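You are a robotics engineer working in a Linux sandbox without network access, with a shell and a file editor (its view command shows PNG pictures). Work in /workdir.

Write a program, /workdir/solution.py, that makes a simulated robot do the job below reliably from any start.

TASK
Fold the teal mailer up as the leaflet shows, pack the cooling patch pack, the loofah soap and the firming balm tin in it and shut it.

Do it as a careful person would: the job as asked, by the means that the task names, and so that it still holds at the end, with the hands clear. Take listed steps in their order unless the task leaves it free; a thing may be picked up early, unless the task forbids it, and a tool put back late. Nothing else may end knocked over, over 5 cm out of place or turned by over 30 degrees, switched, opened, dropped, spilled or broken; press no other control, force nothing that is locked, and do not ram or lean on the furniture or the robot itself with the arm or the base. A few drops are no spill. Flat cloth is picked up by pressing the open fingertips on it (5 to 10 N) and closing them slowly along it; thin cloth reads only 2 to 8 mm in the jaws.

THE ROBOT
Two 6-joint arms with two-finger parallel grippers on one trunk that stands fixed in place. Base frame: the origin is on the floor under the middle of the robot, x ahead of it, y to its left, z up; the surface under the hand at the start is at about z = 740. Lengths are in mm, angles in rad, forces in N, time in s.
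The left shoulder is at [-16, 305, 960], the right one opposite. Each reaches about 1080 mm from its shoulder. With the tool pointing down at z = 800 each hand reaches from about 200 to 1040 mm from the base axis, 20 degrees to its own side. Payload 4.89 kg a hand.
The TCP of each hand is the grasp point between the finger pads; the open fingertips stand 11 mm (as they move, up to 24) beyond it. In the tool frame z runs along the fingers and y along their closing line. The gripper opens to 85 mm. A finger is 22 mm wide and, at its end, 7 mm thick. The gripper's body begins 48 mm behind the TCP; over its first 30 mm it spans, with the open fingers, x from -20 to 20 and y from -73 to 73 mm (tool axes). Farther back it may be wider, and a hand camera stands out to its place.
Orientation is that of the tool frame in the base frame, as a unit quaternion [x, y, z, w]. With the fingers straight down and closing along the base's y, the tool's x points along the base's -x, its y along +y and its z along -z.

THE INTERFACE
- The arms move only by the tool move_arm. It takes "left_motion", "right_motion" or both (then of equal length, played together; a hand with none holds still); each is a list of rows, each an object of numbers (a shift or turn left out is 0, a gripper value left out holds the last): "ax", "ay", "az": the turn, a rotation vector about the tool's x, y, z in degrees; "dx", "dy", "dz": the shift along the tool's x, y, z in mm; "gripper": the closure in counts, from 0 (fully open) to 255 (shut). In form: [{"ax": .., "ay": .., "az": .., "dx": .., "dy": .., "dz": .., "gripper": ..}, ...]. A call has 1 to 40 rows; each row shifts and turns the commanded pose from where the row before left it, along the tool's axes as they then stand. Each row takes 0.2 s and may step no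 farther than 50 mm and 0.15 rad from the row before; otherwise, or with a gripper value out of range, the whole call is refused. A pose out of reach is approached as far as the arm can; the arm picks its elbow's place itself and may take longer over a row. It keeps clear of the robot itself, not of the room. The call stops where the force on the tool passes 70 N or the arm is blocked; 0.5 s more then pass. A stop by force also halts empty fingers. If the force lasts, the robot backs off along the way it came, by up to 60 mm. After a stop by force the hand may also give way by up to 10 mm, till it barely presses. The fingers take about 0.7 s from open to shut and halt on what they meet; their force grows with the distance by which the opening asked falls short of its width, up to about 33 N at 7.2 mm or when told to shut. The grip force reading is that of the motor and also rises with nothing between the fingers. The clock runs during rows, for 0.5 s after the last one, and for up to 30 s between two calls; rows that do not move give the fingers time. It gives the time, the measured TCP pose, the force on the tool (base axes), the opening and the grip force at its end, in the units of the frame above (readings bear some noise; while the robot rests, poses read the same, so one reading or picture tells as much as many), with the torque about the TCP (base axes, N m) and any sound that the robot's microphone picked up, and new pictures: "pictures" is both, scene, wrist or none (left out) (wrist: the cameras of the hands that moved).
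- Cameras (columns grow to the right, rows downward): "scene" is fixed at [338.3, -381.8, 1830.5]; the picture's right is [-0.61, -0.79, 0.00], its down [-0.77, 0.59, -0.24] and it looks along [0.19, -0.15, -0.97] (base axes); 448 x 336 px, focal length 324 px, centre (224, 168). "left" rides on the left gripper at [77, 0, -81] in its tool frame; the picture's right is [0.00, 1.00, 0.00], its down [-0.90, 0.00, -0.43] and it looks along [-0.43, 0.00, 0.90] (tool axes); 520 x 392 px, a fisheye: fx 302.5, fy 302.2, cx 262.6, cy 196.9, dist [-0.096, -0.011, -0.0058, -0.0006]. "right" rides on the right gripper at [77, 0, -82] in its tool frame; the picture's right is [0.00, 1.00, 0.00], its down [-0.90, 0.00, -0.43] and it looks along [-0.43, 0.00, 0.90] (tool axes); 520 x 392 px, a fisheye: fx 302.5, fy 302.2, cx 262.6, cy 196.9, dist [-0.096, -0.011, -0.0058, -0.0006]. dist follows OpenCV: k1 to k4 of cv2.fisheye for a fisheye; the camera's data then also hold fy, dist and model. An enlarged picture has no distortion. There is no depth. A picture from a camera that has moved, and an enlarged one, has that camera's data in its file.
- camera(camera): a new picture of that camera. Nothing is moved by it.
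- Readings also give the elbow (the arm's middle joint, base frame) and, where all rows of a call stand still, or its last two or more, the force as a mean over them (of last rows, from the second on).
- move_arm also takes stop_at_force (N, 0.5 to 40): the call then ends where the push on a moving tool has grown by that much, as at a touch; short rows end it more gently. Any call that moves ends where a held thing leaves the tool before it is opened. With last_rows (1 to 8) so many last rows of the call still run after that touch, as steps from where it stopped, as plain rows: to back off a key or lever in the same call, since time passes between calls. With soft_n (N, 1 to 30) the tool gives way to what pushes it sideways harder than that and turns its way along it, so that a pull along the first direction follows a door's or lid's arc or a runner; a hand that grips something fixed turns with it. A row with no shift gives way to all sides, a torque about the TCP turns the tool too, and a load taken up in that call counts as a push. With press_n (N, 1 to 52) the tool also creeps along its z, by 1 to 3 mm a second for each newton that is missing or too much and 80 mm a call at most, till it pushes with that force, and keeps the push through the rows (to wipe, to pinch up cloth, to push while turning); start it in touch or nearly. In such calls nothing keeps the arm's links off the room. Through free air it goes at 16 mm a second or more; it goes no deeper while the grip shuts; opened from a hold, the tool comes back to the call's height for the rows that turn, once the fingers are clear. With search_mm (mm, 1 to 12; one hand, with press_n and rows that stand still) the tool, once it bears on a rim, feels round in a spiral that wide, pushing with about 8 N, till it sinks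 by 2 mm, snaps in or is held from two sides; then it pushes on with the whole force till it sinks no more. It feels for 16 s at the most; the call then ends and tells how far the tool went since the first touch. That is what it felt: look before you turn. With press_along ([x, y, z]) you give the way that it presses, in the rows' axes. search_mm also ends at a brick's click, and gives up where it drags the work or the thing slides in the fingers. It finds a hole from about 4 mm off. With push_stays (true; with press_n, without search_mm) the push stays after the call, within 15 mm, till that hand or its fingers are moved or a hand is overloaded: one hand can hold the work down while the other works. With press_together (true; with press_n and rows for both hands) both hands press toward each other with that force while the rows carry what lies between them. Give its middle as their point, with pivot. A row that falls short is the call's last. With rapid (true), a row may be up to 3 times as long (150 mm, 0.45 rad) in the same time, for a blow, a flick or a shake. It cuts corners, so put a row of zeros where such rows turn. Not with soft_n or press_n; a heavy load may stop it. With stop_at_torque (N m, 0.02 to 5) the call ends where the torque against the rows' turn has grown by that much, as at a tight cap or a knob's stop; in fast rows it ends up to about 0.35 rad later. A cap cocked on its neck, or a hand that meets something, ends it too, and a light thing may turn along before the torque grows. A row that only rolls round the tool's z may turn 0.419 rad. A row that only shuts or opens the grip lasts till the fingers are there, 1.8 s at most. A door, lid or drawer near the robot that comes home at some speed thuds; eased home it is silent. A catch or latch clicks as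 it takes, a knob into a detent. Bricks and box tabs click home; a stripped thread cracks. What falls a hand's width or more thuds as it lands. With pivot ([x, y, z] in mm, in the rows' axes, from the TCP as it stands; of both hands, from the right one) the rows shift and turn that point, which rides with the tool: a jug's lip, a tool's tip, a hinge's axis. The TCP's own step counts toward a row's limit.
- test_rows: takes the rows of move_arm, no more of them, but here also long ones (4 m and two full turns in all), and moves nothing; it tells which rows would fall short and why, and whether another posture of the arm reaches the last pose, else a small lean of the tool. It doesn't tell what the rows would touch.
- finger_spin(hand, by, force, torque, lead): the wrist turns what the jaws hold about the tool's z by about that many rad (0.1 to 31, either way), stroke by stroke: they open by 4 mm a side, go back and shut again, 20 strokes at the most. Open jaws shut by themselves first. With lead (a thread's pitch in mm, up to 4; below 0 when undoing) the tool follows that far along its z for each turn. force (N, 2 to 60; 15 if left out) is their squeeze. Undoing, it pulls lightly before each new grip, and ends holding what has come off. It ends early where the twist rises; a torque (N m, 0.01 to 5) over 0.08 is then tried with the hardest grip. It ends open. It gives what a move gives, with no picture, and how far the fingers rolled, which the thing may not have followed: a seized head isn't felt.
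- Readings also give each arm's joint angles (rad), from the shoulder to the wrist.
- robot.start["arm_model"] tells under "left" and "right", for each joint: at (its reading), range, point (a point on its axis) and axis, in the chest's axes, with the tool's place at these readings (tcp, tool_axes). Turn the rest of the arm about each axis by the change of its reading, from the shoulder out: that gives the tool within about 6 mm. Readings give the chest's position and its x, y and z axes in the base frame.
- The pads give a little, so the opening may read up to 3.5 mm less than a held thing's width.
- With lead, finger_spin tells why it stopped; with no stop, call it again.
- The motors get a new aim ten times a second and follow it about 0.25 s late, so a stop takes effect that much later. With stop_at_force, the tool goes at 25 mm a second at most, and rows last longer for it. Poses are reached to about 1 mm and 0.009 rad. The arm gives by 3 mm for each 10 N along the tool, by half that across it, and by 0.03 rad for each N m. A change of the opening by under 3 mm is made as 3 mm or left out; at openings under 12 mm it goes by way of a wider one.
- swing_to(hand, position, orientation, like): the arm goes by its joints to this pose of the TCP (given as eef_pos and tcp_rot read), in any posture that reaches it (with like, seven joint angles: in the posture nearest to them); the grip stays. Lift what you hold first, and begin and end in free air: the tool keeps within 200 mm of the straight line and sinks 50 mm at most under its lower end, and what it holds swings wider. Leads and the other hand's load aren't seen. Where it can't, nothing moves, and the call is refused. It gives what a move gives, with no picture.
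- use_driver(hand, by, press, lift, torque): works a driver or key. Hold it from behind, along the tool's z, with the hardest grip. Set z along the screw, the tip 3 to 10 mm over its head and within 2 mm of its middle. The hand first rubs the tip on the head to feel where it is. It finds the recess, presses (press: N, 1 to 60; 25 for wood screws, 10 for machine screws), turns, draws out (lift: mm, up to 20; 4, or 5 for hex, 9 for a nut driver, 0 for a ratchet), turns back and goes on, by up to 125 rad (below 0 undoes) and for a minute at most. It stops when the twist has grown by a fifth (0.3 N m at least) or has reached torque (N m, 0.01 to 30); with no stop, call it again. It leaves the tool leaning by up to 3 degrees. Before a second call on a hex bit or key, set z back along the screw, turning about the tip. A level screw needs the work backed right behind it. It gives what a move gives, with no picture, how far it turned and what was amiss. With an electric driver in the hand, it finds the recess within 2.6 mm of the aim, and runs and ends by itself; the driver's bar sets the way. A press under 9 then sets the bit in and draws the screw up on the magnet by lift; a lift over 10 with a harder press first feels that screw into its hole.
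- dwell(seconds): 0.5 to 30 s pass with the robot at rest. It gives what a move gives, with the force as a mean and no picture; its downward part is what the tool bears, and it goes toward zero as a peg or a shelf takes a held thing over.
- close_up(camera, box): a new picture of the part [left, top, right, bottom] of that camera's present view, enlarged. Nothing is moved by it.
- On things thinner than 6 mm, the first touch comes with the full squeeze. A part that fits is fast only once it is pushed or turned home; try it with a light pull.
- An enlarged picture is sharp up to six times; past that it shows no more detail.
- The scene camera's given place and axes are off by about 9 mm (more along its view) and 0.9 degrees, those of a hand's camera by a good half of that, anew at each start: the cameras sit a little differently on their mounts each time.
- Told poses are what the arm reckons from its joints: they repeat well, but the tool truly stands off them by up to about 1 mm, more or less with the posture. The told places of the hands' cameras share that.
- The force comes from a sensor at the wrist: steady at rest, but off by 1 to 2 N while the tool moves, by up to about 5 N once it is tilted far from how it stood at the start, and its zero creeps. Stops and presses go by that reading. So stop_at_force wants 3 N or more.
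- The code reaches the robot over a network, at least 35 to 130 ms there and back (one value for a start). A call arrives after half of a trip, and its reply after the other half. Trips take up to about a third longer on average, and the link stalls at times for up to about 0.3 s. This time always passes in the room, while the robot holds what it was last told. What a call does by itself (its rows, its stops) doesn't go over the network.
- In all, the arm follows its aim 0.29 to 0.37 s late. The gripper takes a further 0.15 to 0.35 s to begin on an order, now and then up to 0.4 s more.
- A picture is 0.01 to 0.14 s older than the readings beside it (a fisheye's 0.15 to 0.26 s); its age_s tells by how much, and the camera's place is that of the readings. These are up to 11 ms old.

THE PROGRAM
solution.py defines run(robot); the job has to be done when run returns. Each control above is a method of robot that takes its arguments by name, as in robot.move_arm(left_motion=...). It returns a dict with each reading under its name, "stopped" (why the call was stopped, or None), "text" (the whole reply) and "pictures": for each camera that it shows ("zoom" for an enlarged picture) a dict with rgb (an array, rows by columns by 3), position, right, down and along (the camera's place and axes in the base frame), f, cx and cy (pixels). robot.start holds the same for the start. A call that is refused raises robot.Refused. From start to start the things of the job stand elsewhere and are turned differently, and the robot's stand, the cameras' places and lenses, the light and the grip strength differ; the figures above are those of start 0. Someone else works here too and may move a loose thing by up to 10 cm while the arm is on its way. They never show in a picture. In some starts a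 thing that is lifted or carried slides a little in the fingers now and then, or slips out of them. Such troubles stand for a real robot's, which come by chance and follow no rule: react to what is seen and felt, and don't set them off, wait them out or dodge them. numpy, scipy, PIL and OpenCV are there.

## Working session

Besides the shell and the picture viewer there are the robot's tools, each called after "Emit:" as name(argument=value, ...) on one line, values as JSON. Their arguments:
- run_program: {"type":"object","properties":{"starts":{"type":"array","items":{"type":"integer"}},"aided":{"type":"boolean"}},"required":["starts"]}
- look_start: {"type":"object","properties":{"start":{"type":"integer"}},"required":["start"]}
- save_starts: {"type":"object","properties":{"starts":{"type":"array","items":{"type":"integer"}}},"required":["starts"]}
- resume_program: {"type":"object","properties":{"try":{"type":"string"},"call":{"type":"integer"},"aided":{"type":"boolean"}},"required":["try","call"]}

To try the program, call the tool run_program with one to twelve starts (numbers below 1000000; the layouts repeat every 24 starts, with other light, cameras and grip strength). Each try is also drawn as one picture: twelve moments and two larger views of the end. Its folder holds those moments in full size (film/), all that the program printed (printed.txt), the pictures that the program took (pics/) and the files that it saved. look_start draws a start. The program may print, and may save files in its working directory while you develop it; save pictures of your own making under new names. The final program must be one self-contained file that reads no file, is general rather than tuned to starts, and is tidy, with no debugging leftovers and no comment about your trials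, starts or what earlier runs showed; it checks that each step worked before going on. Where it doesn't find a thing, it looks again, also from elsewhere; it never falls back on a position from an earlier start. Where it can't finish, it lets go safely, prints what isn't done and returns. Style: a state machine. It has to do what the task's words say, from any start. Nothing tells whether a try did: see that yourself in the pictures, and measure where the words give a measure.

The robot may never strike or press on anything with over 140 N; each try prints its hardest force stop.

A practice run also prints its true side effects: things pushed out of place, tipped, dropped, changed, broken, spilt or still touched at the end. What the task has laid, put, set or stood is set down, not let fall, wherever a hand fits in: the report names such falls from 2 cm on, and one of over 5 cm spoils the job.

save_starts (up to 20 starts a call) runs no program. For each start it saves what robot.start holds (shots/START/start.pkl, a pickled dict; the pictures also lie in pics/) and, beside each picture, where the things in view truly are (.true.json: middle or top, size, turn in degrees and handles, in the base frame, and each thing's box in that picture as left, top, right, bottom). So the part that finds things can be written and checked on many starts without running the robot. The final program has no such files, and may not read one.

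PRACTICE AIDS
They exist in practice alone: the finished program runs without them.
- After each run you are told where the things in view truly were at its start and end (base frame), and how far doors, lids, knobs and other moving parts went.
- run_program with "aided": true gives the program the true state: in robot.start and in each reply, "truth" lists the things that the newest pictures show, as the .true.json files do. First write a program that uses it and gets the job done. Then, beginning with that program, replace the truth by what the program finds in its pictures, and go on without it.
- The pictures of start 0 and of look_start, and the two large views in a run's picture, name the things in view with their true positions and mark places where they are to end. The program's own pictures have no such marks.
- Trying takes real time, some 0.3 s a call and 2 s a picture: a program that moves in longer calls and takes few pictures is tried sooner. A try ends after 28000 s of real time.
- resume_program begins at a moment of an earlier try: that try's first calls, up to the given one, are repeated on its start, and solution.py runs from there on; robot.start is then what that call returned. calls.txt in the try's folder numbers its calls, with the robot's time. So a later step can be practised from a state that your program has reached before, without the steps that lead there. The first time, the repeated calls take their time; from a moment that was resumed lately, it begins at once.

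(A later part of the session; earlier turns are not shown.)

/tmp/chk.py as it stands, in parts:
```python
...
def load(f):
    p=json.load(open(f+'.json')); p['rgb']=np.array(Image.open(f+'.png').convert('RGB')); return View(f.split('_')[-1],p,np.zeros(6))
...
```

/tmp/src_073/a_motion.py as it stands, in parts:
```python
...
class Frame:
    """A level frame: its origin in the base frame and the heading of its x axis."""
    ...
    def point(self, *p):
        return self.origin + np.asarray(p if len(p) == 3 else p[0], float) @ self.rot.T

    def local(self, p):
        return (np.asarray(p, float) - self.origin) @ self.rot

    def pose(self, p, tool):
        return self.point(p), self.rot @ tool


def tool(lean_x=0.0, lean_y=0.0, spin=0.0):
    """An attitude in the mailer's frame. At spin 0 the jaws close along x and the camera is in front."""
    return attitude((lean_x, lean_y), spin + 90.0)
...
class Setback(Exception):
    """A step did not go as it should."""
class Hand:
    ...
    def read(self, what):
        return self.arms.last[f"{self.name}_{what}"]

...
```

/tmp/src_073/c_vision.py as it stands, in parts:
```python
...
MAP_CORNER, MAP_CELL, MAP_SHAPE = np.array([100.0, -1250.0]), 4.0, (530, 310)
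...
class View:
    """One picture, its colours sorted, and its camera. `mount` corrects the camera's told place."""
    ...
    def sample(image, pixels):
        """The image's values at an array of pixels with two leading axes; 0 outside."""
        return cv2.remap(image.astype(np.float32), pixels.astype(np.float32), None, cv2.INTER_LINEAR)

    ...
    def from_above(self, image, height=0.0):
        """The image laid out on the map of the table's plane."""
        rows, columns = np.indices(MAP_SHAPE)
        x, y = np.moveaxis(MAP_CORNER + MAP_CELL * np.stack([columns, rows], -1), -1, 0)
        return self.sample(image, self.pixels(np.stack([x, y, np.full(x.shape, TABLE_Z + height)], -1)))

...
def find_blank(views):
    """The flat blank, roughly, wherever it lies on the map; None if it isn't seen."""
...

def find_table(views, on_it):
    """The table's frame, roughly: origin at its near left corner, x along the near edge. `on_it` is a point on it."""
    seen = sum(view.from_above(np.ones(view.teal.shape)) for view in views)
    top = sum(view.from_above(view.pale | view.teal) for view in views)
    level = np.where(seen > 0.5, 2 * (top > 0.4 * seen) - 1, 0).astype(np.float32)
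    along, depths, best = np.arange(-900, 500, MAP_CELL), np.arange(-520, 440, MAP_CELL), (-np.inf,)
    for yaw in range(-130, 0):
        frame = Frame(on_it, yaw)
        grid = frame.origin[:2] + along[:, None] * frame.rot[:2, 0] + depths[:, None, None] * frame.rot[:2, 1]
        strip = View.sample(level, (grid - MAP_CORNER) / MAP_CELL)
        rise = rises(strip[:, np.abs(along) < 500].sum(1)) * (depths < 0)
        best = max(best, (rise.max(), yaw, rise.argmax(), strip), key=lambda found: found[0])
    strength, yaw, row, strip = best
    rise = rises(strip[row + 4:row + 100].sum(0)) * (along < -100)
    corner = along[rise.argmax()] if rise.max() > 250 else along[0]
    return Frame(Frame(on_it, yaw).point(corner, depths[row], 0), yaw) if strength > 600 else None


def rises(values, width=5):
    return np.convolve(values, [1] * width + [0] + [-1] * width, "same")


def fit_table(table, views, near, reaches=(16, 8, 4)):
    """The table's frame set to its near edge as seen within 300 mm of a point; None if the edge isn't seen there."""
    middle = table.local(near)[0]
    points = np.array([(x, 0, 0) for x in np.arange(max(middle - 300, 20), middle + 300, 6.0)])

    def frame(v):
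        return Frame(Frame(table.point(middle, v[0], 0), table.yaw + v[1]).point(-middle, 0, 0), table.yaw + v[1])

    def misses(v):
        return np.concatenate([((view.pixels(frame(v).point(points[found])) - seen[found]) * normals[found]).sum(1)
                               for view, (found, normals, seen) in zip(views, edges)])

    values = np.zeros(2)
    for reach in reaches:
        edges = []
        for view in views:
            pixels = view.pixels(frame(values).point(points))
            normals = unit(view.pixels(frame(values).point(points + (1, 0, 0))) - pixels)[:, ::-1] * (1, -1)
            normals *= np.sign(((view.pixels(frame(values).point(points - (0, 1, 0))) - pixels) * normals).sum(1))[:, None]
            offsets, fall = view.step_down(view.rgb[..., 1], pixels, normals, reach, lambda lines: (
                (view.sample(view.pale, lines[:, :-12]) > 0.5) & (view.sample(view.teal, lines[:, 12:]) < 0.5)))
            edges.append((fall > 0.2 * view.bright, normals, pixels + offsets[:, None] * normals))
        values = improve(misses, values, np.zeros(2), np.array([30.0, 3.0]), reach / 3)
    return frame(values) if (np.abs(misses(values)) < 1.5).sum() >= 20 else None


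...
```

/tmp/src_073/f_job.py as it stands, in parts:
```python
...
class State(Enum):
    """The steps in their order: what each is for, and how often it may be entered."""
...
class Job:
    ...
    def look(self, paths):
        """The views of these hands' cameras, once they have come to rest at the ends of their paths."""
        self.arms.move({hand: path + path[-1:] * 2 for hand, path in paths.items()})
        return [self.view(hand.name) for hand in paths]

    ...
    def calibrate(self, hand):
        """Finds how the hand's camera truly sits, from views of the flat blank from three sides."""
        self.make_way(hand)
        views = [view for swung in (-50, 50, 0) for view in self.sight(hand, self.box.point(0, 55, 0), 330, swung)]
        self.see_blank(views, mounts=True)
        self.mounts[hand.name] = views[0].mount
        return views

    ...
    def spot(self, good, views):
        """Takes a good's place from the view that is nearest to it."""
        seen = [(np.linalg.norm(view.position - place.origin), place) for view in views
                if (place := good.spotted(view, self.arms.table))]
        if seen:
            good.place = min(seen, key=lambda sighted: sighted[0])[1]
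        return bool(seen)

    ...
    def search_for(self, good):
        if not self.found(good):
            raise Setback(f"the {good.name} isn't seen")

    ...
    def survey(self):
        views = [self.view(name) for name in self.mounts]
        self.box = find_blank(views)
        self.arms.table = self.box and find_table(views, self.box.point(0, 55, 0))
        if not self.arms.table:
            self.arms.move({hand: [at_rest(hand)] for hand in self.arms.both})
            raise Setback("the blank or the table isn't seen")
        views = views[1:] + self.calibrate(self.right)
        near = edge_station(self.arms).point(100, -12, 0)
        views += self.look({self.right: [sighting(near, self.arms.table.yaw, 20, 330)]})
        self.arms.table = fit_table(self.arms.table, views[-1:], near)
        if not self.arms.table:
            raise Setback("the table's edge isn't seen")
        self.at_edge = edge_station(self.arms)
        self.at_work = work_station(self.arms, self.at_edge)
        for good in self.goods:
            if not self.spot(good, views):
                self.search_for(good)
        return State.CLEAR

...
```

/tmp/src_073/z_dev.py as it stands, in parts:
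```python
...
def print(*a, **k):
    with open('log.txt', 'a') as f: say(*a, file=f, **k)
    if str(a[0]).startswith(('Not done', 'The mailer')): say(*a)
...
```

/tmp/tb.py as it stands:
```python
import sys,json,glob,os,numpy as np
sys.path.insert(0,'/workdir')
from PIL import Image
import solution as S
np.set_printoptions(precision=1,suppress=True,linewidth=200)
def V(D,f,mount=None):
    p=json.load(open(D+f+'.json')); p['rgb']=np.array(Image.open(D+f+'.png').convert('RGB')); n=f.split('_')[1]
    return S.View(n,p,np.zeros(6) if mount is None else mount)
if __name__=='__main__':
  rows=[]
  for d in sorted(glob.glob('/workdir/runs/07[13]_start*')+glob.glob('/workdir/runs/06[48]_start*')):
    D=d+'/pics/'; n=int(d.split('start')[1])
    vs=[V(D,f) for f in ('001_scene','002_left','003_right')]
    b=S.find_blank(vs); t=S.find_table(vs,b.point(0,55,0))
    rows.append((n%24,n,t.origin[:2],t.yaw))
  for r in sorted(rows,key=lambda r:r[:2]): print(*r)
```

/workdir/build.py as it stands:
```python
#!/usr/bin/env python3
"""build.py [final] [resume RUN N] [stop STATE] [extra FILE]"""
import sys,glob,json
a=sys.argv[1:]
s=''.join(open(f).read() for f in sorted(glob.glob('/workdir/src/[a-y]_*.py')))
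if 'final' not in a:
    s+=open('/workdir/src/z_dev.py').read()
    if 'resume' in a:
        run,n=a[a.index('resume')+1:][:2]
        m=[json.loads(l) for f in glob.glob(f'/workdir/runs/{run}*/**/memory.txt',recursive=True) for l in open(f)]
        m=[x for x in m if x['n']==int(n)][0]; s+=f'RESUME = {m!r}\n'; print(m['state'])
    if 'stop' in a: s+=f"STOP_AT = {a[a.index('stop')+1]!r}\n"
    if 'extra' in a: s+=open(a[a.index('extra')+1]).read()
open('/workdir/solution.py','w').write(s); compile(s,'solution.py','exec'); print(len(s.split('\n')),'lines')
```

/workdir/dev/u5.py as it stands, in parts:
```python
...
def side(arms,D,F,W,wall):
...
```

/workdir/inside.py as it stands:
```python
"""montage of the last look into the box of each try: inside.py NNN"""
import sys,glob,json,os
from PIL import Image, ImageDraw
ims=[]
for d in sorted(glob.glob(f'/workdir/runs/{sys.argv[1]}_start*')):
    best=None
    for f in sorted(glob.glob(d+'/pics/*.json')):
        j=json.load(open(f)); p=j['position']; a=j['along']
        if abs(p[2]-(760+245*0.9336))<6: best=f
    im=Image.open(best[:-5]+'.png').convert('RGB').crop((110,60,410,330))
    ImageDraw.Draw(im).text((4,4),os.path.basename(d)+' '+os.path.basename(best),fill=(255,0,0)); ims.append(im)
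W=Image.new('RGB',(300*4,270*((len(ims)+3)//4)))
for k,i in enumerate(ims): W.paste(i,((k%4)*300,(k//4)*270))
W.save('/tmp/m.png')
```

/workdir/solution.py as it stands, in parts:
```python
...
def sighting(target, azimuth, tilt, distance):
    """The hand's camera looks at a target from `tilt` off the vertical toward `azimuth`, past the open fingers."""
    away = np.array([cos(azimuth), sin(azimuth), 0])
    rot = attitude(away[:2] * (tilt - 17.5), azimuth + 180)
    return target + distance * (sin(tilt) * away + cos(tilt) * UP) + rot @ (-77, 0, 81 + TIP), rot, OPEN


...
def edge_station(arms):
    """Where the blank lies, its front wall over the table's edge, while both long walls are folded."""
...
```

```bash
cd /workdir && python3 - <<'EOF'
p='src/c_vision.py'; s=open(p).read()
a=s.index('def find_table'); b=s.index('def fit_table')
s=s[:a]+'''def find_table(views, on_it):
    """The table's frame, roughly: origin at its near left corner, x along the near edge. `on_it` is a point on it."""
    seen = sum(view.from_above(np.ones(view.teal.shape)) for view in views)
    top = sum(view.from_above(view.pale | view.teal) for view in views)
    level = np.where(seen > 0.5, 2 * (top > 0.4 * seen) - 1, 0).astype(np.float32)
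    along, depths, best = np.arange(-496, 500, MAP_CELL), np.arange(-520, 20, MAP_CELL), (-np.inf,)
    for yaw in range(-130, 0):
        strip = View.sample(level, (Frame(on_it, yaw).grid(along, depths)[..., :2] - MAP_CORNER) / MAP_CELL)
        rise = np.convolve(strip.sum(1), [1] * 5 + [0] + [-1] * 5, "same") * (depths < 0)
        best = max(best, (rise.max(), yaw, depths[rise.argmax()]))
    strength, yaw, depth = best
    return set_to_end(Frame(Frame(on_it, yaw).point(0, depth, 0), yaw), views, on_it) if strength > 600 else None


def set_to_end(table, views, on_it):
    """The table's frame moved to its left end, by the last of the views that shows a good length of that edge."""
    along, depths = table.local(on_it)[0] + np.arange(-900, -100, MAP_CELL), np.arange(16, 400, MAP_CELL)
    ends = [(100.0, along[0])]
    for view in views:
        pixels = view.pixels(table.grid(along, depths))
        on, off = (cv2.blur(view.sample(part, pixels), (8, 1)) for part in (view.pale | view.teal, ~view.pale & ~view.teal))
        lengths = MAP_CELL * (on[:, 8:] * off[:, :-8]).sum(0)
        ends.append((min(lengths.max(), 180.0), along[lengths.argmax() + 4]))
    return Frame(table.point(max(ends[::-1], key=lambda end: end[0])[1], 0, 0), table.yaw)


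'''+s[b:]
open(p,'w').write(s)
p='src/a_motion.py'; s=open(p).read()
s=s.replace('''    def pose(self, p, tool):
        return self.point(p), self.rot @ tool
''','''    def pose(self, p, tool):
        return self.point(p), self.rot @ tool

    def grid(self, xs, ys):
        return self.origin + xs[:, None] * self.rot[:, 0] + ys[:, None, None] * self.rot[:, 1]
''')
open(p,'w').write(s)
p='src/f_job.py'; s=open(p).read()
old=s[s.index('        views = views[1:] + self.calibrate(self.right)'):s.index('        self.at_edge = edge_station(self.arms)')]
new='''        views += self.calibrate(self.right)
        near = edge_station(self.arms).point(100, -12, 0)
        views += self.look({self.right: [sighting(near, self.arms.table.yaw, 20, 330)]})
        table = fit_table(self.arms.table, views[-1:], near)
        if not table:
            raise Setback("the table's edge isn't seen")
        self.arms.table = set_to_end(table, views, self.box.point(0, 55, 0))
'''
s=s.replace(old,new)
s=s.replace('''            if not self.spot(good, views):
                self.search_for(good)
        return State.CLEAR''','''            if not self.spot(good, views[1:]):
                self.search_for(good)
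        return State.CLEAR''')
open(p,'w').write(s)
EOF
grep -n "rises(" src/*.py; ./build.py final; awk 'length>124' solution.py
cat > /tmp/te3.py <<'EOF'
import sys,pickle,numpy as np,cv2
sys.path.insert(0,'/workdir'); sys.path.insert(0,'/tmp')
from tb import V,S
from solution import *
from multiprocessing import Pool
CH={12:(803,422),14:(839,598),17:(874,492),20:(803,634),21:(768,386),22:(768,386),13:(866,-170),16:(866,-170),18:(866,-170),23:(866,-170)}
def one(r):
    n,D,fs,m,t0,t=r
    vs=[V(D,f,m if 'right' in f and k>2 else None) for k,f in enumerate(fs)]
    on=find_blank(vs[:3]).point(0,55,0); a=find_table(vs[:3],on)
    e=vs[-1]; along=e.axes[2]; near=e.position+along*(740-e.position[2])/along[2]
    b=set_to_end(fit_table(a,[e],near),vs,on)
    tr=round(b.local((*CH[n%24],740))[0]-270) if n%24 in CH else ''
    return f"{n%24} {n} old {t0[0][:2].round()} {t0[1]} rough {a.origin[:2].round()} {a.yaw} final {b.origin[:2].round()} {b.yaw:.1f} err {tr}"
if __name__=='__main__':
    rs=sorted(pickle.load(open('/tmp/te.pkl','rb')),key=lambda r:(r[0]%24,r[0]))
    with Pool(2) as p: print('\n'.join(p.map(one,rs)))
EOF
OMP_NUM_THREADS=1 python3 /tmp/te3.py
```

```text
1720 lines
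0 120 old [318. 100.] -90.0 rough [318.  88.] -90.0 final [319.  99.] -89.9 err 
0 144 old [326. 100.] -90.0 rough [326.  96.] -90.0 final [321.  95.] -90.0 err 
1 121 old [266. 259.] -45.0 rough [266. 259.] -45.0 final [264. 254.] -44.5 err 
1 145 old [248. 266.] -45.0 rough [248. 266.] -45.0 final [262. 264.] -45.2 err 
2 122 old [426.  51.] -91.0 rough [426.  59.] -91.0 final [418.  46.] -89.6 err 
2 146 old [417.  51.] -90.0 rough [417.  51.] -90.0 final [425.  50.] -90.6 err 
3 123 old [226. 151.] -45.0 rough [240. 137.] -45.0 final [219. 159.] -44.6 err 
3 147 old [228. 159.] -45.0 rough [228. 159.] -45.0 final [229. 157.] -45.4 err 
4 124 old [380.   3.] -91.0 rough [380.   3.] -91.0 final [372.   1.] -90.5 err 
4 148 old [355.  -4.] -89.0 rough [355. -12.] -89.0 final [368.  -2.] -89.6 err 
5 125 old [-14. 458.] -45.0 rough [-14. 458.] -45.0 final [186. 262.] -44.7 err 
5 149 old [188. 268.] -45.0 rough [191. 265.] -45.0 final [192. 267.] -45.3 err 
6 126 old [322. 104.] -90.0 rough [322. 104.] -90.0 final [323.  96.] -90.3 err 
6 150 old [318.  96.] -90.0 rough [318.  92.] -90.0 final [321.  99.] -89.9 err 
7 127 old [196. 257.] -45.0 rough [199. 254.] -45.0 final [192. 264.] -45.1 err 
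7 151 old [222. 234.] -45.0 rough [222. 234.] -45.0 final [222. 236.] -45.3 err 
8 128 old [205. 163.] -45.0 rough [205. 163.] -45.0 final [187. 187.] -44.6 err 
8 152 old [194. 192.] -45.0 rough [194. 192.] -45.0 final [193. 190.] -44.9 err 
9 129 old [183. 404.] -45.0 rough [183. 404.] -45.0 final [186. 406.] -44.9 err 
9 153 old [171. 420.] -45.0 rough [171. 420.] -45.0 final [187. 399.] -44.5 err 
10 130 old [183. 321.] -44.0 rough [183. 321.] -44.0 final [191. 335.] -45.1 err 
10 154 old [184. 339.] -45.0 rough [184. 339.] -45.0 final [192. 329.] -44.8 err 
11 131 old [311. 105.] -90.0 rough [311.  97.] -90.0 final [320.  97.] -89.9 err 
11 155 old [320.  97.] -90.0 rough [320.  93.] -90.0 final [319. 101.] -90.1 err 
12 132 old [210. 238.] -46.0 rough [213. 236.] -46.0 final [227. 229.] -45.1 err -1
12 156 old [222. 230.] -45.0 rough [222. 230.] -45.0 final [229. 227.] -45.2 err -4
13 133 old [319. 104.] -90.0 rough [319.  92.] -90.0 final [322.  97.] -90.4 err -7
13 157 old [303. 104.] -90.0 rough [303.  96.] -90.0 final [319.  99.] -89.8 err 1
14 134 old [256. 400.] -45.0 rough [259. 397.] -45.0 final [252. 412.] -44.9 err 15
14 158 old [269. 404.] -45.0 rough [269. 404.] -45.0 final [267. 411.] -45.7 err -4
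15 135 old [429. 162.] -92.0 rough [429. 158.] -92.0 final [422. 150.] -90.2 err 
15 159 old [420. 138.] -90.0 rough [420. 138.] -90.0 final [421. 153.] -90.0 err 
16 136 old [320. 101.] -90.0 rough [320. 101.] -90.0 final [320. 100.] -89.8 err 2
16 160 old [313. 113.] -90.0 rough [313. 113.] -90.0 final [323.  98.] -90.4 err -6
17 137 old [281. 306.] -45.0 rough [292. 295.] -45.0 final [286. 297.] -44.3 err 15
17 161 old [290. 315.] -47.0 rough [293. 312.] -47.0 final [294. 305.] -45.3 err 5
18 138 old [317. 103.] -90.0 rough [317. 103.] -90.0 final [317. 101.] -89.6 err 5
18 162 old [320. 107.] -90.0 rough [320. 103.] -90.0 final [324. 102.] -90.7 err -5
19 139 old [327. 103.] -90.0 rough [327.  99.] -90.0 final [320.  98.] -90.0 err 
19 163 old [325. 155.] -92.0 rough [324. 103.] -92.0 final [321.  99.] -90.1 err 
20 140 old [224. 428.] -45.0 rough [227. 425.] -45.0 final [215. 446.] -44.8 err 15
20 164 old [212. 434.] -44.0 rough [212. 434.] -44.0 final [222. 435.] -44.5 err 5
21 141 old [190. 188.] -44.0 rough [213. 166.] -44.0 final [191. 188.] -44.7 err 1
21 165 old [186. 195.] -45.0 rough [195. 186.] -45.0 final [195. 187.] -45.0 err -6
22 142 old [194. 198.] -46.0 rough [194. 198.] -46.0 final [193. 187.] -44.8 err -3
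22 166 old [188. 205.] -45.0 rough [191. 202.] -45.0 final [188. 201.] -45.3 err 6
23 143 old [322. 108.] -91.0 rough [322. 104.] -91.0 final [320.  96.] -90.0 err -3
23 167 old [327. 132.] -91.0 rough [326. 104.] -91.0 final [322. 100.] -90.0 err 1
```

```bash
cd /workdir && python3 inside.py 073; grep -h "CAUGHT" runs/*/log.txt runs/*/*/log.txt 2>/dev/null | tail -30
```

```text
   #56 CAUGHT stopped in row 2 (right hand): the force on the tool changed 2 (array([1. , 1.5, 1.9]), array([ 441.9, -243.4,  766.5]))
   #44 CAUGHT stopped in row 2 (right hand): the force on the tool changed 2 (array([ 0.5, -0.5,  4.9]), array([ 450.5, -226.3,  766.9]))Traceback (most recent call last):
  File "/workdir/inside.py", line 10, in <module>
    im=Image.open(best[:-5]+'.png').convert('RGB').crop((110,60,410,330))
                  ~~~~^^^^^
TypeError: 'NoneType' object is not subscriptable
```

View /tmp/m.png

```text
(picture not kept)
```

```bash
cd /workdir && cat inside.py && sed -i 's/^    im=Image.open(best/    if not best: continue\n    im=Image.open(best/' inside.py && python3 inside.py 073
```

```text
"""montage of the last look into the box of each try: inside.py NNN"""
import sys,glob,json,os
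from PIL import Image, ImageDraw
ims=[]
for d in sorted(glob.glob(f'/workdir/runs/{sys.argv[1]}_start*')):
    best=None
    for f in sorted(glob.glob(d+'/pics/*.json')):
        j=json.load(open(f)); p=j['position']; a=j['along']
        if abs(p[2]-(760+245*0.9336))<6: best=f
    im=Image.open(best[:-5]+'.png').convert('RGB').crop((110,60,410,330))
    ImageDraw.Draw(im).text((4,4),os.path.basename(d)+' '+os.path.basename(best),fill=(255,0,0)); ims.append(im)
W=Image.new('RGB',(300*4,270*((len(ims)+3)//4)))
for k,i in enumerate(ims): W.paste(i,((k%4)*300,(k//4)*270))
W.save('/tmp/m.png')
```

View /tmp/m.png

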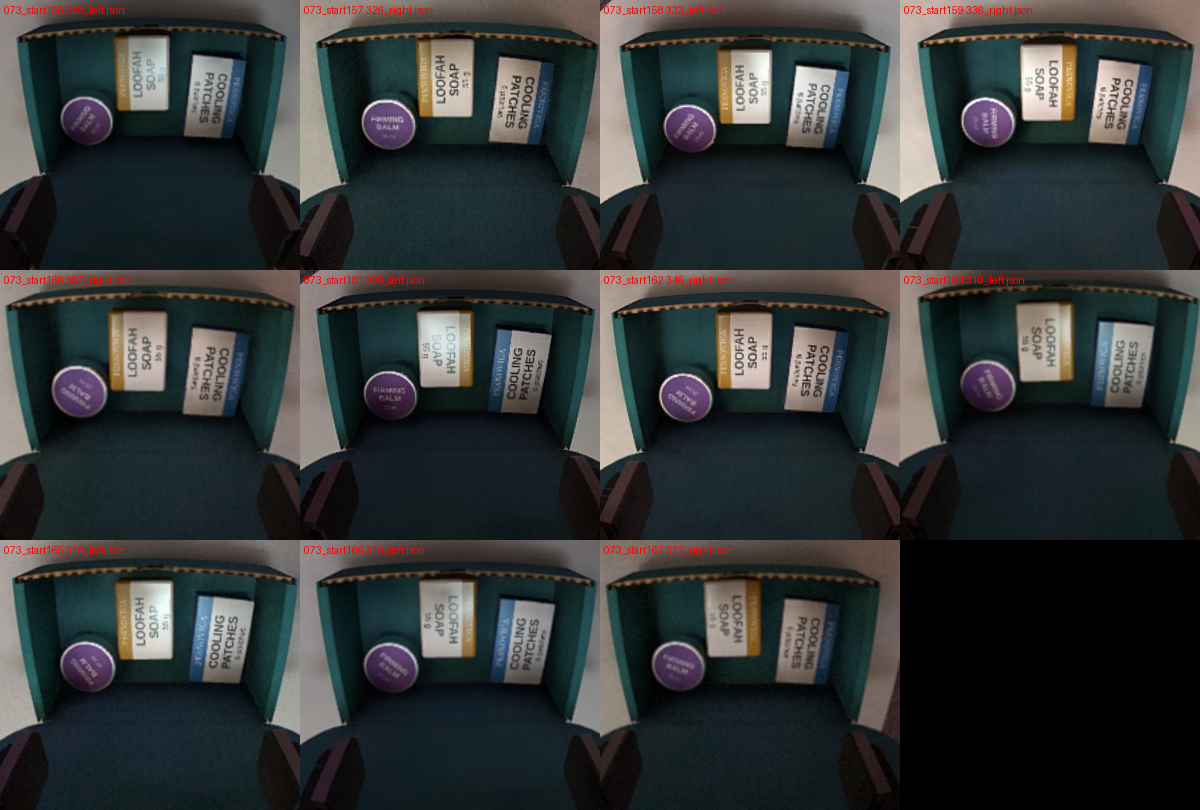

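```bash
cd /workdir && ./build.py final && md5sum solution.py && cp solution.py /tmp/solution_074.py && cp -r src /tmp/src_074
```

```text
1720 lines
804cd6872e8b3dc6709413415d13de74  solution.py
```

Emit:
run_program(starts=[163,168,169,170,171,172,173,174,175,176,177,178])

```text
start 163: the program ran to its end; ended at 792 s after 370 calls; force stops 0; side effects: none; picture: runs/074_start163/film.png
truly, at the start (base frame, mm): teal mailer middle [512.0, -515.0, 741.0], turned -66.0 degrees; cooling patch pack middle [452.0, -87.0, 749.0], turned -67.0 degrees; teal mailer inside top [515.0, -514.0, 743.0], turned -66.0 degrees; loofah soap middle [468.0, -189.0, 750.0], turned -172.0 degrees; firming balm tin middle [450.0, -908.0, 749.0], turned 109.0 degrees; teal mailer left front ear middle [387.0, -444.0, 741.0], turned to -0.0 degrees (shut 90.0, open 0.0); teal mailer front wall middle [432.0, -550.0, 741.0], turned to 0.0 degrees (shut 90.0, open 0.0); teal mailer left outer wall middle [462.0, -402.0, 741.0], turned to -0.0 degrees (shut 90.0, open 0.0); teal mailer left wall top middle [448.0, -371.0, 741.0], turned to 0.0 degrees (shut 90.0, open 0.0); teal mailer left inner wall middle [435.0, -340.0, 741.0], turned to 0.0 degrees (shut 90.0, open 0.0); teal mailer left back ear middle [544.0, -376.0, 741.0], turned to 0.0 degrees (shut 90.0, open 0.0); teal mailer right front ear middle [479.0, -655.0, 741.0], turned to -0.0 degrees (shut 90.0, open 0.0); teal mailer back wall middle [592.0, -480.0, 741.0], turned to -0.0 degrees (shut 90.0, open 0.0); teal mailer right outer wall middle [561.0, -629.0, 741.0], turned to -0.0 degrees (shut 90.0, open 0.0); teal mailer right wall top middle [575.0, -660.0, 741.0], turned to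 0.0 degrees (shut 90.0, open 0.0); teal mailer left lid wing middle [628.0, -350.0, 741.0], turned to 0.0 degrees (shut 90.0, open 0.0)
truly, at the end (base frame, mm): teal mailer left wall top middle [534.0, 11.0, 802.0], turned to 92.8 degrees (shut 90.0, open 0.0); teal mailer right wall top middle [531.0, -170.0, 802.0], turned to 92.9 degrees (shut 90.0, open 0.0); teal mailer left lid wing middle [535.0, 3.0, 778.0], turned to 89.6 degrees (shut 90.0, open 0.0); teal mailer right lid wing middle [532.0, -161.0, 778.0], turned to 90.9 degrees (shut 90.0, open 0.0); teal mailer left outer wall middle [535.0, 14.0, 772.0], turned to 89.6 degrees (shut 90.0, open 0.0); teal mailer right outer wall middle [531.0, -173.0, 772.0], turned to 89.6 degrees (shut 90.0, open 0.0); teal mailer left inner wall middle [534.0, 7.0, 772.0], turned to 86.5 degrees (shut 90.0, open 0.0); teal mailer right inner wall middle [531.0, -166.0, 772.0], turned to 86.4 degrees (shut 90.0, open 0.0); teal mailer lid middle [533.0, -80.0, 800.0], turned to 91.3 degrees (shut 90.0, open 0.0); teal mailer front wall middle [476.0, -79.0, 772.0], turned to 89.3 degrees (shut 90.0, open 0.0); teal mailer tuck flap middle [479.0, -79.0, 771.0], turned to 88.3 degrees (shut 90.0, open 0.0); teal mailer back wall middle [589.0, -81.0, 772.0], turned to 91.1 degrees (shut 90.0, open 0.0); wiring chart middle [866.0, -170.0, 873.0], turned 90.0 degrees
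truly, parts that move: teal mailer left front ear turns from 90 (shut) to 0 (open) degrees: -0 at the start, -14.7 to 137.6 on the way, 89.5 at the end; teal mailer front wall turns from 90 (shut) to 0 (open) degrees: 0 at the start, -3.2 to 141.9 on the way, 89.3 at the end; teal mailer left outer wall turns from 90 (shut) to 0 (open) degrees: -0 at the start, -0 to 90.4 on the way, 89.6 at the end; teal mailer left wall top turns from 90 (shut) to 0 (open) degrees: 0 at the start, 0 to 98.9 on the way, 92.8 at the end; teal mailer left inner wall turns from 90 (shut) to 0 (open) degrees: 0 at the start, 0 to 105.3 on the way, 86.5 at the end; teal mailer left back ear turns from 90 (shut) to 0 (open) degrees: 0 at the start, -14.9 to 138.4 on the way, 89.5 at the end; teal mailer right front ear turns from 90 (shut) to 0 (open) degrees: -0 at the start, -14.7 to 141.6 on the way, 89.5 at the end; teal mailer back wall turns from 90 (shut) to 0 (open) degrees: -0 at the start, -0.3 to 143.2 on the way, 91.1 at the end
Setback while trying to slide the blank to the table's edge: the fingertip caught on something
Setback while trying to slide the blank to the table's edge: the fingertip caught on something
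Setback while trying to pack the goods: stopped in row 2 (right hand): the held thing left the tool; the commanded pose is now the measured one
The mailer is folded, packed and shut.

start 168: the program ran to its end; ended at 815 s after 365 calls; force stops 0; side effects: none; picture: runs/074_start168/film.png
truly, at the start (base frame, mm): teal mailer middle [440.0, -509.0, 741.0], turned -79.0 degrees; cooling patch pack middle [679.0, -121.0, 749.0], turned 96.0 degrees; teal mailer inside top [444.0, -508.0, 743.0], turned -79.0 degrees; loofah soap middle [416.0, -99.0, 750.0], turned 50.0 degrees; firming balm tin middle [506.0, -909.0, 749.0], turned 130.0 degrees; teal mailer right outer wall middle [463.0, -631.0, 741.0], turned to -0.0 degrees (shut 90.0, open 0.0); teal mailer right back ear middle [546.0, -606.0, 741.0], turned to 0.0 degrees (shut 90.0, open 0.0); teal mailer right wall top middle [469.0, -664.0, 741.0], turned to 0.0 degrees (shut 90.0, open 0.0); teal mailer right inner wall middle [476.0, -697.0, 741.0], turned to 0.0 degrees (shut 90.0, open 0.0); teal mailer back wall middle [526.0, -493.0, 741.0], turned to -0.0 degrees (shut 90.0, open 0.0); teal mailer right front ear middle [377.0, -637.0, 741.0], turned to -0.0 degrees (shut 90.0, open 0.0); teal mailer right lid wing middle [630.0, -580.0, 741.0], turned to 0.0 degrees (shut 90.0, open 0.0); teal mailer front wall middle [355.0, -525.0, 741.0], turned to 0.0 degrees (shut 90.0, open 0.0); teal mailer lid middle [610.0, -477.0, 741.0], turned to -0.0 degrees (shut 90.0, open 0.0); teal mailer left inner wall middle [405.0, -321.0, 741.0], turned to 0.0 degrees (shut 90.0, open 0.0); teal mailer left back ear middle [504.0, -380.0, 741.0], turned to 0.0 degrees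 (shut 90.0, open 0.0)
truly, at the end (base frame, mm): teal mailer left wall top middle [539.0, -3.0, 802.0], turned to 93.2 degrees (shut 90.0, open 0.0); teal mailer right wall top middle [531.0, -183.0, 802.0], turned to 92.9 degrees (shut 90.0, open 0.0); teal mailer left lid wing middle [539.0, -11.0, 778.0], turned to 90.4 degrees (shut 90.0, open 0.0); teal mailer right lid wing middle [532.0, -175.0, 778.0], turned to 89.7 degrees (shut 90.0, open 0.0); teal mailer left outer wall middle [539.0, 1.0, 772.0], turned to 89.6 degrees (shut 90.0, open 0.0); teal mailer left inner wall middle [538.0, -7.0, 772.0], turned to 86.1 degrees (shut 90.0, open 0.0); teal mailer right outer wall middle [531.0, -186.0, 772.0], turned to 89.6 degrees (shut 90.0, open 0.0); teal mailer right inner wall middle [531.0, -179.0, 772.0], turned to 86.5 degrees (shut 90.0, open 0.0); teal mailer lid middle [535.0, -93.0, 800.0], turned to 91.3 degrees (shut 90.0, open 0.0); teal mailer front wall middle [478.0, -91.0, 772.0], turned to 89.3 degrees (shut 90.0, open 0.0); teal mailer tuck flap middle [481.0, -91.0, 771.0], turned to 88.3 degrees (shut 90.0, open 0.0); teal mailer back wall middle [591.0, -95.0, 772.0], turned to 91.1 degrees (shut 90.0, open 0.0); wiring chart middle [866.0, -170.0, 873.0], turned 90.0 degrees
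truly, parts that move: teal mailer right outer wall turns from 90 (shut) to 0 (open) degrees: -0 at the start, -0 to 90.4 on the way, 89.6 at the end; teal mailer right back ear turns from 90 (shut) to 0 (open) degrees: 0 at the start, -11.7 to 138.8 on the way, 89.5 at the end; teal mailer right wall top turns from 90 (shut) to 0 (open) degrees: 0 at the start, -0.5 to 94.1 on the way, 92.9 at the end; teal mailer right inner wall turns from 90 (shut) to 0 (open) degrees: 0 at the start, 0 to 116 on the way, 86.5 at the end; teal mailer back wall turns from 90 (shut) to 0 (open) degrees: -0 at the start, -0.4 to 141.7 on the way, 91.1 at the end; teal mailer right front ear turns from 90 (shut) to 0 (open) degrees: -0 at the start, -14.2 to 140.3 on the way, 89.5 at the end; teal mailer right lid wing turns from 90 (shut) to 0 (open) degrees: 0 at the start, -1.5 to 156.7 on the way, 89.7 at the end; teal mailer front wall turns from 90 (shut) to 0 (open) degrees: 0 at the start, -3.2 to 141.7 on the way, 89.3 at the end
Setback while trying to slide the blank to the table's edge: the fingertip caught on something
Setback while trying to slide the blank to the table's edge: the fingertip caught on something
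Setback while trying to pack the goods: stopped in row 11 (right hand): the held thing left the tool; the commanded pose is now the measured one
Setback while trying to pack the goods: the loofah soap lies elsewhere now
The mailer is folded, packed and shut.

start 169: the program ran to its end; ended at 833 s after 364 calls; force stops 0; side effects: none; picture: runs/074_start169/film.png
truly, at the start (base frame, mm): teal mailer middle [770.0, -36.0, 741.0], turned -39.0 degrees; cooling patch pack middle [673.0, 277.0, 749.0], turned 142.0 degrees; teal mailer inside top [772.0, -33.0, 743.0], turned -39.0 degrees; loofah soap middle [496.0, 221.0, 750.0], turned -152.0 degrees; firming balm tin middle [1045.0, -287.0, 749.0], turned -103.0 degrees; wiring chart middle [839.0, 457.0, 873.0], turned 135.0 degrees; teal mailer front wall middle [715.0, -104.0, 741.0], turned to 0.0 degrees (shut 90.0, open 0.0); teal mailer left lid wing middle [798.0, 164.0, 741.0], turned to 0.0 degrees (shut 90.0, open 0.0); teal mailer left inner wall middle [621.0, 84.0, 741.0], turned to 0.0 degrees (shut 90.0, open 0.0); teal mailer left front ear middle [627.0, -31.0, 741.0], turned to -0.0 degrees (shut 90.0, open 0.0); teal mailer left back ear middle [734.0, 102.0, 741.0], turned to 0.0 degrees (shut 90.0, open 0.0); teal mailer left wall top middle [647.0, 63.0, 741.0], turned to 0.0 degrees (shut 90.0, open 0.0); teal mailer right front ear middle [805.0, -175.0, 741.0], turned to -0.0 degrees (shut 90.0, open 0.0); teal mailer left outer wall middle [673.0, 42.0, 741.0], turned to -0.0 degrees (shut 90.0, open 0.0); teal mailer lid middle [878.0, 98.0, 741.0], turned to -0.0 degrees (shut 90.0, open 0.0); teal mailer tuck flap middle [930.0, 161.0, 741.0],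 turned to -0.0 degrees (shut 90.0, open 0.0)
truly, at the end (base frame, mm): teal mailer left wall top middle [651.0, 139.0, 802.0], turned to 92.9 degrees (shut 90.0, open 0.0); teal mailer right wall top middle [715.0, -30.0, 802.0], turned to 93.2 degrees (shut 90.0, open 0.0); teal mailer left lid wing middle [655.0, 132.0, 778.0], turned to 89.6 degrees (shut 90.0, open 0.0); teal mailer right lid wing middle [713.0, -22.0, 778.0], turned to 89.6 degrees (shut 90.0, open 0.0); teal mailer left outer wall middle [650.0, 142.0, 772.0], turned to 89.6 degrees (shut 90.0, open 0.0); teal mailer right outer wall middle [716.0, -33.0, 772.0], turned to 89.6 degrees (shut 90.0, open 0.0); teal mailer left inner wall middle [652.0, 135.0, 772.0], turned to 86.4 degrees (shut 90.0, open 0.0); teal mailer right inner wall middle [714.0, -26.0, 772.0], turned to 86.1 degrees (shut 90.0, open 0.0); teal mailer lid middle [683.0, 55.0, 800.0], turned to 91.2 degrees (shut 90.0, open 0.0); teal mailer front wall middle [630.0, 34.0, 772.0], turned to 89.2 degrees (shut 90.0, open 0.0); teal mailer tuck flap middle [633.0, 35.0, 771.0], turned to 88.3 degrees (shut 90.0, open 0.0); teal mailer back wall middle [735.0, 74.0, 772.0], turned to 91.1 degrees (shut 90.0, open 0.0); wiring chart middle [839.0, 457.0, 873.0], turned 135.0 degrees
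truly, parts that move: teal mailer front wall turns from 90 (shut) to 0 (open) degrees: 0 at the start, -3.1 to 137.7 on the way, 89.2 at the end; teal mailer left lid wing turns from 90 (shut) to 0 (open) degrees: 0 at the start, -1.4 to 155.2 on the way, 89.6 at the end; teal mailer left inner wall turns from 90 (shut) to 0 (open) degrees: 0 at the start, 0 to 108.4 on the way, 86.4 at the end; teal mailer left front ear turns from 90 (shut) to 0 (open) degrees: -0 at the start, -5.9 to 140.1 on the way, 89.5 at the end; teal mailer left back ear turns from 90 (shut) to 0 (open) degrees: 0 at the start, -18.3 to 135.6 on the way, 89.5 at the end; teal mailer left wall top turns from 90 (shut) to 0 (open) degrees: 0 at the start, 0 to 99.2 on the way, 92.9 at the end; teal mailer right front ear turns from 90 (shut) to 0 (open) degrees: -0 at the start, -5.9 to 137 on the way, 89.5 at the end; teal mailer left outer wall turns from 90 (shut) to 0 (open) degrees: -0 at the start, -0.3 to 90.4 on the way, 89.6 at the end
The mailer is folded, packed and shut.

start 170: the program ran to its end; ended at 770 s after 343 calls; force stops 0; side effects: none; picture: runs/074_start170/film.png
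truly, at the start (base frame, mm): teal mailer middle [591.0, -465.0, 741.0], turned -75.0 degrees; cooling patch pack middle [679.0, -155.0, 749.0], turned -106.0 degrees; teal mailer inside top [595.0, -464.0, 743.0], turned -75.0 degrees; loofah soap middle [515.0, -193.0, 750.0], turned -62.0 degrees; firming balm tin middle [757.0, -728.0, 749.0], turned -37.0 degrees; teal mailer right front ear middle [537.0, -598.0, 741.0], turned to -0.0 degrees (shut 90.0, open 0.0); teal mailer front wall middle [507.0, -487.0, 741.0], turned to 0.0 degrees (shut 90.0, open 0.0); teal mailer right wall top middle [631.0, -618.0, 741.0], turned to 0.0 degrees (shut 90.0, open 0.0); teal mailer right inner wall middle [640.0, -650.0, 741.0], turned to 0.0 degrees (shut 90.0, open 0.0); teal mailer right outer wall middle [622.0, -585.0, 741.0], turned to -0.0 degrees (shut 90.0, open 0.0); teal mailer left inner wall middle [542.0, -280.0, 741.0], turned to 0.0 degrees (shut 90.0, open 0.0); teal mailer left wall top middle [550.0, -313.0, 741.0], turned to 0.0 degrees (shut 90.0, open 0.0); teal mailer right back ear middle [703.0, -554.0, 741.0], turned to 0.0 degrees (shut 90.0, open 0.0); teal mailer left outer wall middle [559.0, -345.0, 741.0], turned to -0.0 degrees (shut 90.0, open 0.0); teal mailer left front ear middle [479.0, -376.0, 741.0], turned to -0.0 degrees (shut 90.0, open 0.0); teal mailer left back ear middle [644.0, -332.0, 741.0], turned to 0.0 degrees (shut 90.0, open 0.0)
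truly, at the end (base frame, mm): teal mailer left wall top middle [533.0, -41.0, 802.0], turned to 93.4 degrees (shut 90.0, open 0.0); teal mailer right wall top middle [532.0, -222.0, 802.0], turned to 91.4 degrees (shut 90.0, open 0.0); teal mailer left lid wing middle [534.0, -50.0, 778.0], turned to 90.1 degrees (shut 90.0, open 0.0); teal mailer right lid wing middle [533.0, -214.0, 778.0], turned to 89.0 degrees (shut 90.0, open 0.0); teal mailer left outer wall middle [533.0, -38.0, 772.0], turned to 89.6 degrees (shut 90.0, open 0.0); teal mailer right outer wall middle [532.0, -225.0, 772.0], turned to 89.5 degrees (shut 90.0, open 0.0); teal mailer right inner wall middle [532.0, -218.0, 772.0], turned to 87.9 degrees (shut 90.0, open 0.0); teal mailer left inner wall middle [533.0, -45.0, 772.0], turned to 86.0 degrees (shut 90.0, open 0.0); teal mailer lid middle [533.0, -132.0, 800.0], turned to 91.3 degrees (shut 90.0, open 0.0); teal mailer front wall middle [476.0, -131.0, 772.0], turned to 89.3 degrees (shut 90.0, open 0.0); teal mailer tuck flap middle [479.0, -131.0, 771.0], turned to 88.3 degrees (shut 90.0, open 0.0); teal mailer back wall middle [589.0, -132.0, 772.0], turned to 91.1 degrees (shut 90.0, open 0.0)
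truly, parts that move: teal mailer right front ear turns from 90 (shut) to 0 (open) degrees: -0 at the start, -11.5 to 141 on the way, 89.5 at the end; teal mailer front wall turns from 90 (shut) to 0 (open) degrees: 0 at the start, -3.2 to 140.4 on the way, 89.3 at the end; teal mailer right wall top turns from 90 (shut) to 0 (open) degrees: 0 at the start, -0.5 to 92.6 on the way, 91.4 at the end; teal mailer right inner wall turns from 90 (shut) to 0 (open) degrees: 0 at the start, 0 to 117.6 on the way, 87.9 at the end; teal mailer right outer wall turns from 90 (shut) to 0 (open) degrees: -0 at the start, -0 to 90.4 on the way, 89.5 at the end; teal mailer left inner wall turns from 90 (shut) to 0 (open) degrees: 0 at the start, 0 to 100.1 on the way, 86 at the end; teal mailer left wall top turns from 90 (shut) to 0 (open) degrees: 0 at the start, 0 to 98.2 on the way, 93.4 at the end; teal mailer right back ear turns from 90 (shut) to 0 (open) degrees: 0 at the start, -11.4 to 134.6 on the way, 89.5 at the end
Setback while trying to slide the blank to the table's edge: the fingertip caught on something
The mailer is folded, packed and shut.

start 171: the program ran to its end; ended at 778 s after 337 calls; force stops 0; side effects: none; picture: runs/074_start171/film.png
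truly, at the start (base frame, mm): teal mailer middle [766.0, -60.0, 741.0], turned -154.0 degrees; cooling patch pack middle [610.0, 188.0, 749.0], turned -83.0 degrees; teal mailer inside top [768.0, -64.0, 743.0], turned -154.0 degrees; loofah soap middle [520.0, 115.0, 750.0], turned 171.0 degrees; firming balm tin middle [1009.0, -318.0, 749.0], turned 73.0 degrees; wiring chart middle [803.0, 351.0, 873.0], turned 135.0 degrees; teal mailer right lid wing middle [750.0, -262.0, 741.0], turned to 0.0 degrees (shut 90.0, open 0.0); teal mailer right back ear middle [701.0, -188.0, 741.0], turned to 0.0 degrees (shut 90.0, open 0.0); teal mailer tuck flap middle [879.0, -288.0, 741.0], turned to -0.0 degrees (shut 90.0, open 0.0); teal mailer lid middle [843.0, -214.0, 741.0], turned to -0.0 degrees (shut 90.0, open 0.0); teal mailer right inner wall middle [595.0, -145.0, 741.0], turned to 0.0 degrees (shut 90.0, open 0.0); teal mailer front wall middle [727.0, 17.0, 741.0], turned to 0.0 degrees (shut 90.0, open 0.0); teal mailer right wall top middle [625.0, -131.0, 741.0], turned to 0.0 degrees (shut 90.0, open 0.0); teal mailer left front ear middle [830.0, 68.0, 741.0], turned to -0.0 degrees (shut 90.0, open 0.0); teal mailer right outer wall middle [655.0, -115.0, 741.0], turned to -0.0 degrees (shut 90.0, open 0.0); teal mailer back wall middle [805.0, -138.0, 741.0], turned to -0.0 degrees (shut 90.0, open 0.0)
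truly, at the end (base frame, mm): teal mailer left wall top middle [629.0, 26.0, 802.0], turned to 92.9 degrees (shut 90.0, open 0.0); teal mailer right wall top middle [690.0, -144.0, 802.0], turned to 92.3 degrees (shut 90.0, open 0.0); teal mailer left lid wing middle [632.0, 18.0, 779.0], turned to 90.6 degrees (shut 90.0, open 0.0); teal mailer right lid wing middle [687.0, -136.0, 779.0], turned to 90.2 degrees (shut 90.0, open 0.0); teal mailer left outer wall middle [628.0, 29.0, 772.0], turned to 89.6 degrees (shut 90.0, open 0.0); teal mailer right outer wall middle [691.0, -147.0, 772.0], turned to 89.6 degrees (shut 90.0, open 0.0); teal mailer left inner wall middle [630.0, 23.0, 772.0], turned to 86.4 degrees (shut 90.0, open 0.0); teal mailer right inner wall middle [688.0, -140.0, 772.0], turned to 87.0 degrees (shut 90.0, open 0.0); teal mailer lid middle [660.0, -59.0, 801.0], turned to 90.2 degrees (shut 90.0, open 0.0); teal mailer tuck flap middle [608.0, -77.0, 773.0], turned to 89.4 degrees (shut 90.0, open 0.0); teal mailer front wall middle [606.0, -78.0, 772.0], turned to 89.3 degrees (shut 90.0, open 0.0); teal mailer back wall middle [712.0, -40.0, 772.0], turned to 91.1 degrees (shut 90.0, open 0.0); wiring chart middle [803.0, 351.0, 873.0], turned 135.0 degrees
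truly, parts that move: teal mailer right lid wing turns from 90 (shut) to 0 (open) degrees: 0 at the start, 0 to 160.1 on the way, 90.2 at the end; teal mailer right back ear turns from 90 (shut) to 0 (open) degrees: 0 at the start, -8.3 to 140.2 on the way, 89.5 at the end; teal mailer tuck flap turns from 90 (shut) to 0 (open) degrees: -0 at the start, -0 to 117.6 on the way, 89.4 at the end; teal mailer lid turns from 90 (shut) to 0 (open) degrees: -0 at the start, -10.9 to 90.2 on the way, 90.2 at the end; teal mailer right inner wall turns from 90 (shut) to 0 (open) degrees: 0 at the start, 0 to 121.4 on the way, 87 at the end; teal mailer front wall turns from 90 (shut) to 0 (open) degrees: 0 at the start, -3.2 to 140.3 on the way, 89.3 at the end; teal mailer right wall top turns from 90 (shut) to 0 (open) degrees: 0 at the start, -0.5 to 93.4 on the way, 92.3 at the end; teal mailer left front ear turns from 90 (shut) to 0 (open) degrees: -0 at the start, -11.3 to 136.6 on the way, 89.5 at the end
The mailer is folded, packed and shut.

start 172: the program ran to its end; ended at 825 s after 370 calls; force stops 0; side effects: none; picture: runs/074_start172/film.png
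truly, at the start (base frame, mm): teal mailer middle [508.0, -613.0, 741.0], turned -76.0 degrees; cooling patch pack middle [625.0, -136.0, 749.0], turned -6.0 degrees; teal mailer inside top [512.0, -612.0, 743.0], turned -76.0 degrees; loofah soap middle [499.0, -265.0, 750.0], turned 148.0 degrees; firming balm tin middle [677.0, -863.0, 749.0], turned 173.0 degrees; teal mailer front wall middle [424.0, -635.0, 741.0], turned to 0.0 degrees (shut 90.0, open 0.0); teal mailer back wall middle [592.0, -592.0, 741.0], turned to -0.0 degrees (shut 90.0, open 0.0); teal mailer right outer wall middle [539.0, -734.0, 741.0], turned to -0.0 degrees (shut 90.0, open 0.0); teal mailer left outer wall middle [477.0, -493.0, 741.0], turned to -0.0 degrees (shut 90.0, open 0.0); teal mailer right front ear middle [454.0, -746.0, 741.0], turned to -0.0 degrees (shut 90.0, open 0.0); teal mailer left front ear middle [396.0, -524.0, 741.0], turned to -0.0 degrees (shut 90.0, open 0.0); teal mailer right back ear middle [620.0, -703.0, 741.0], turned to 0.0 degrees (shut 90.0, open 0.0); teal mailer left back ear middle [562.0, -481.0, 741.0], turned to 0.0 degrees (shut 90.0, open 0.0); teal mailer right wall top middle [548.0, -766.0, 741.0], turned to 0.0 degrees (shut 90.0, open 0.0); teal mailer left wall top middle [469.0, -461.0, 741.0], turned to 0.0 degrees (shut 90.0, open 0.0); teal mailer lid middle [675.0, -570.0, 741.0], turned to -0.0 degrees (shut 90.0, open 0.0)
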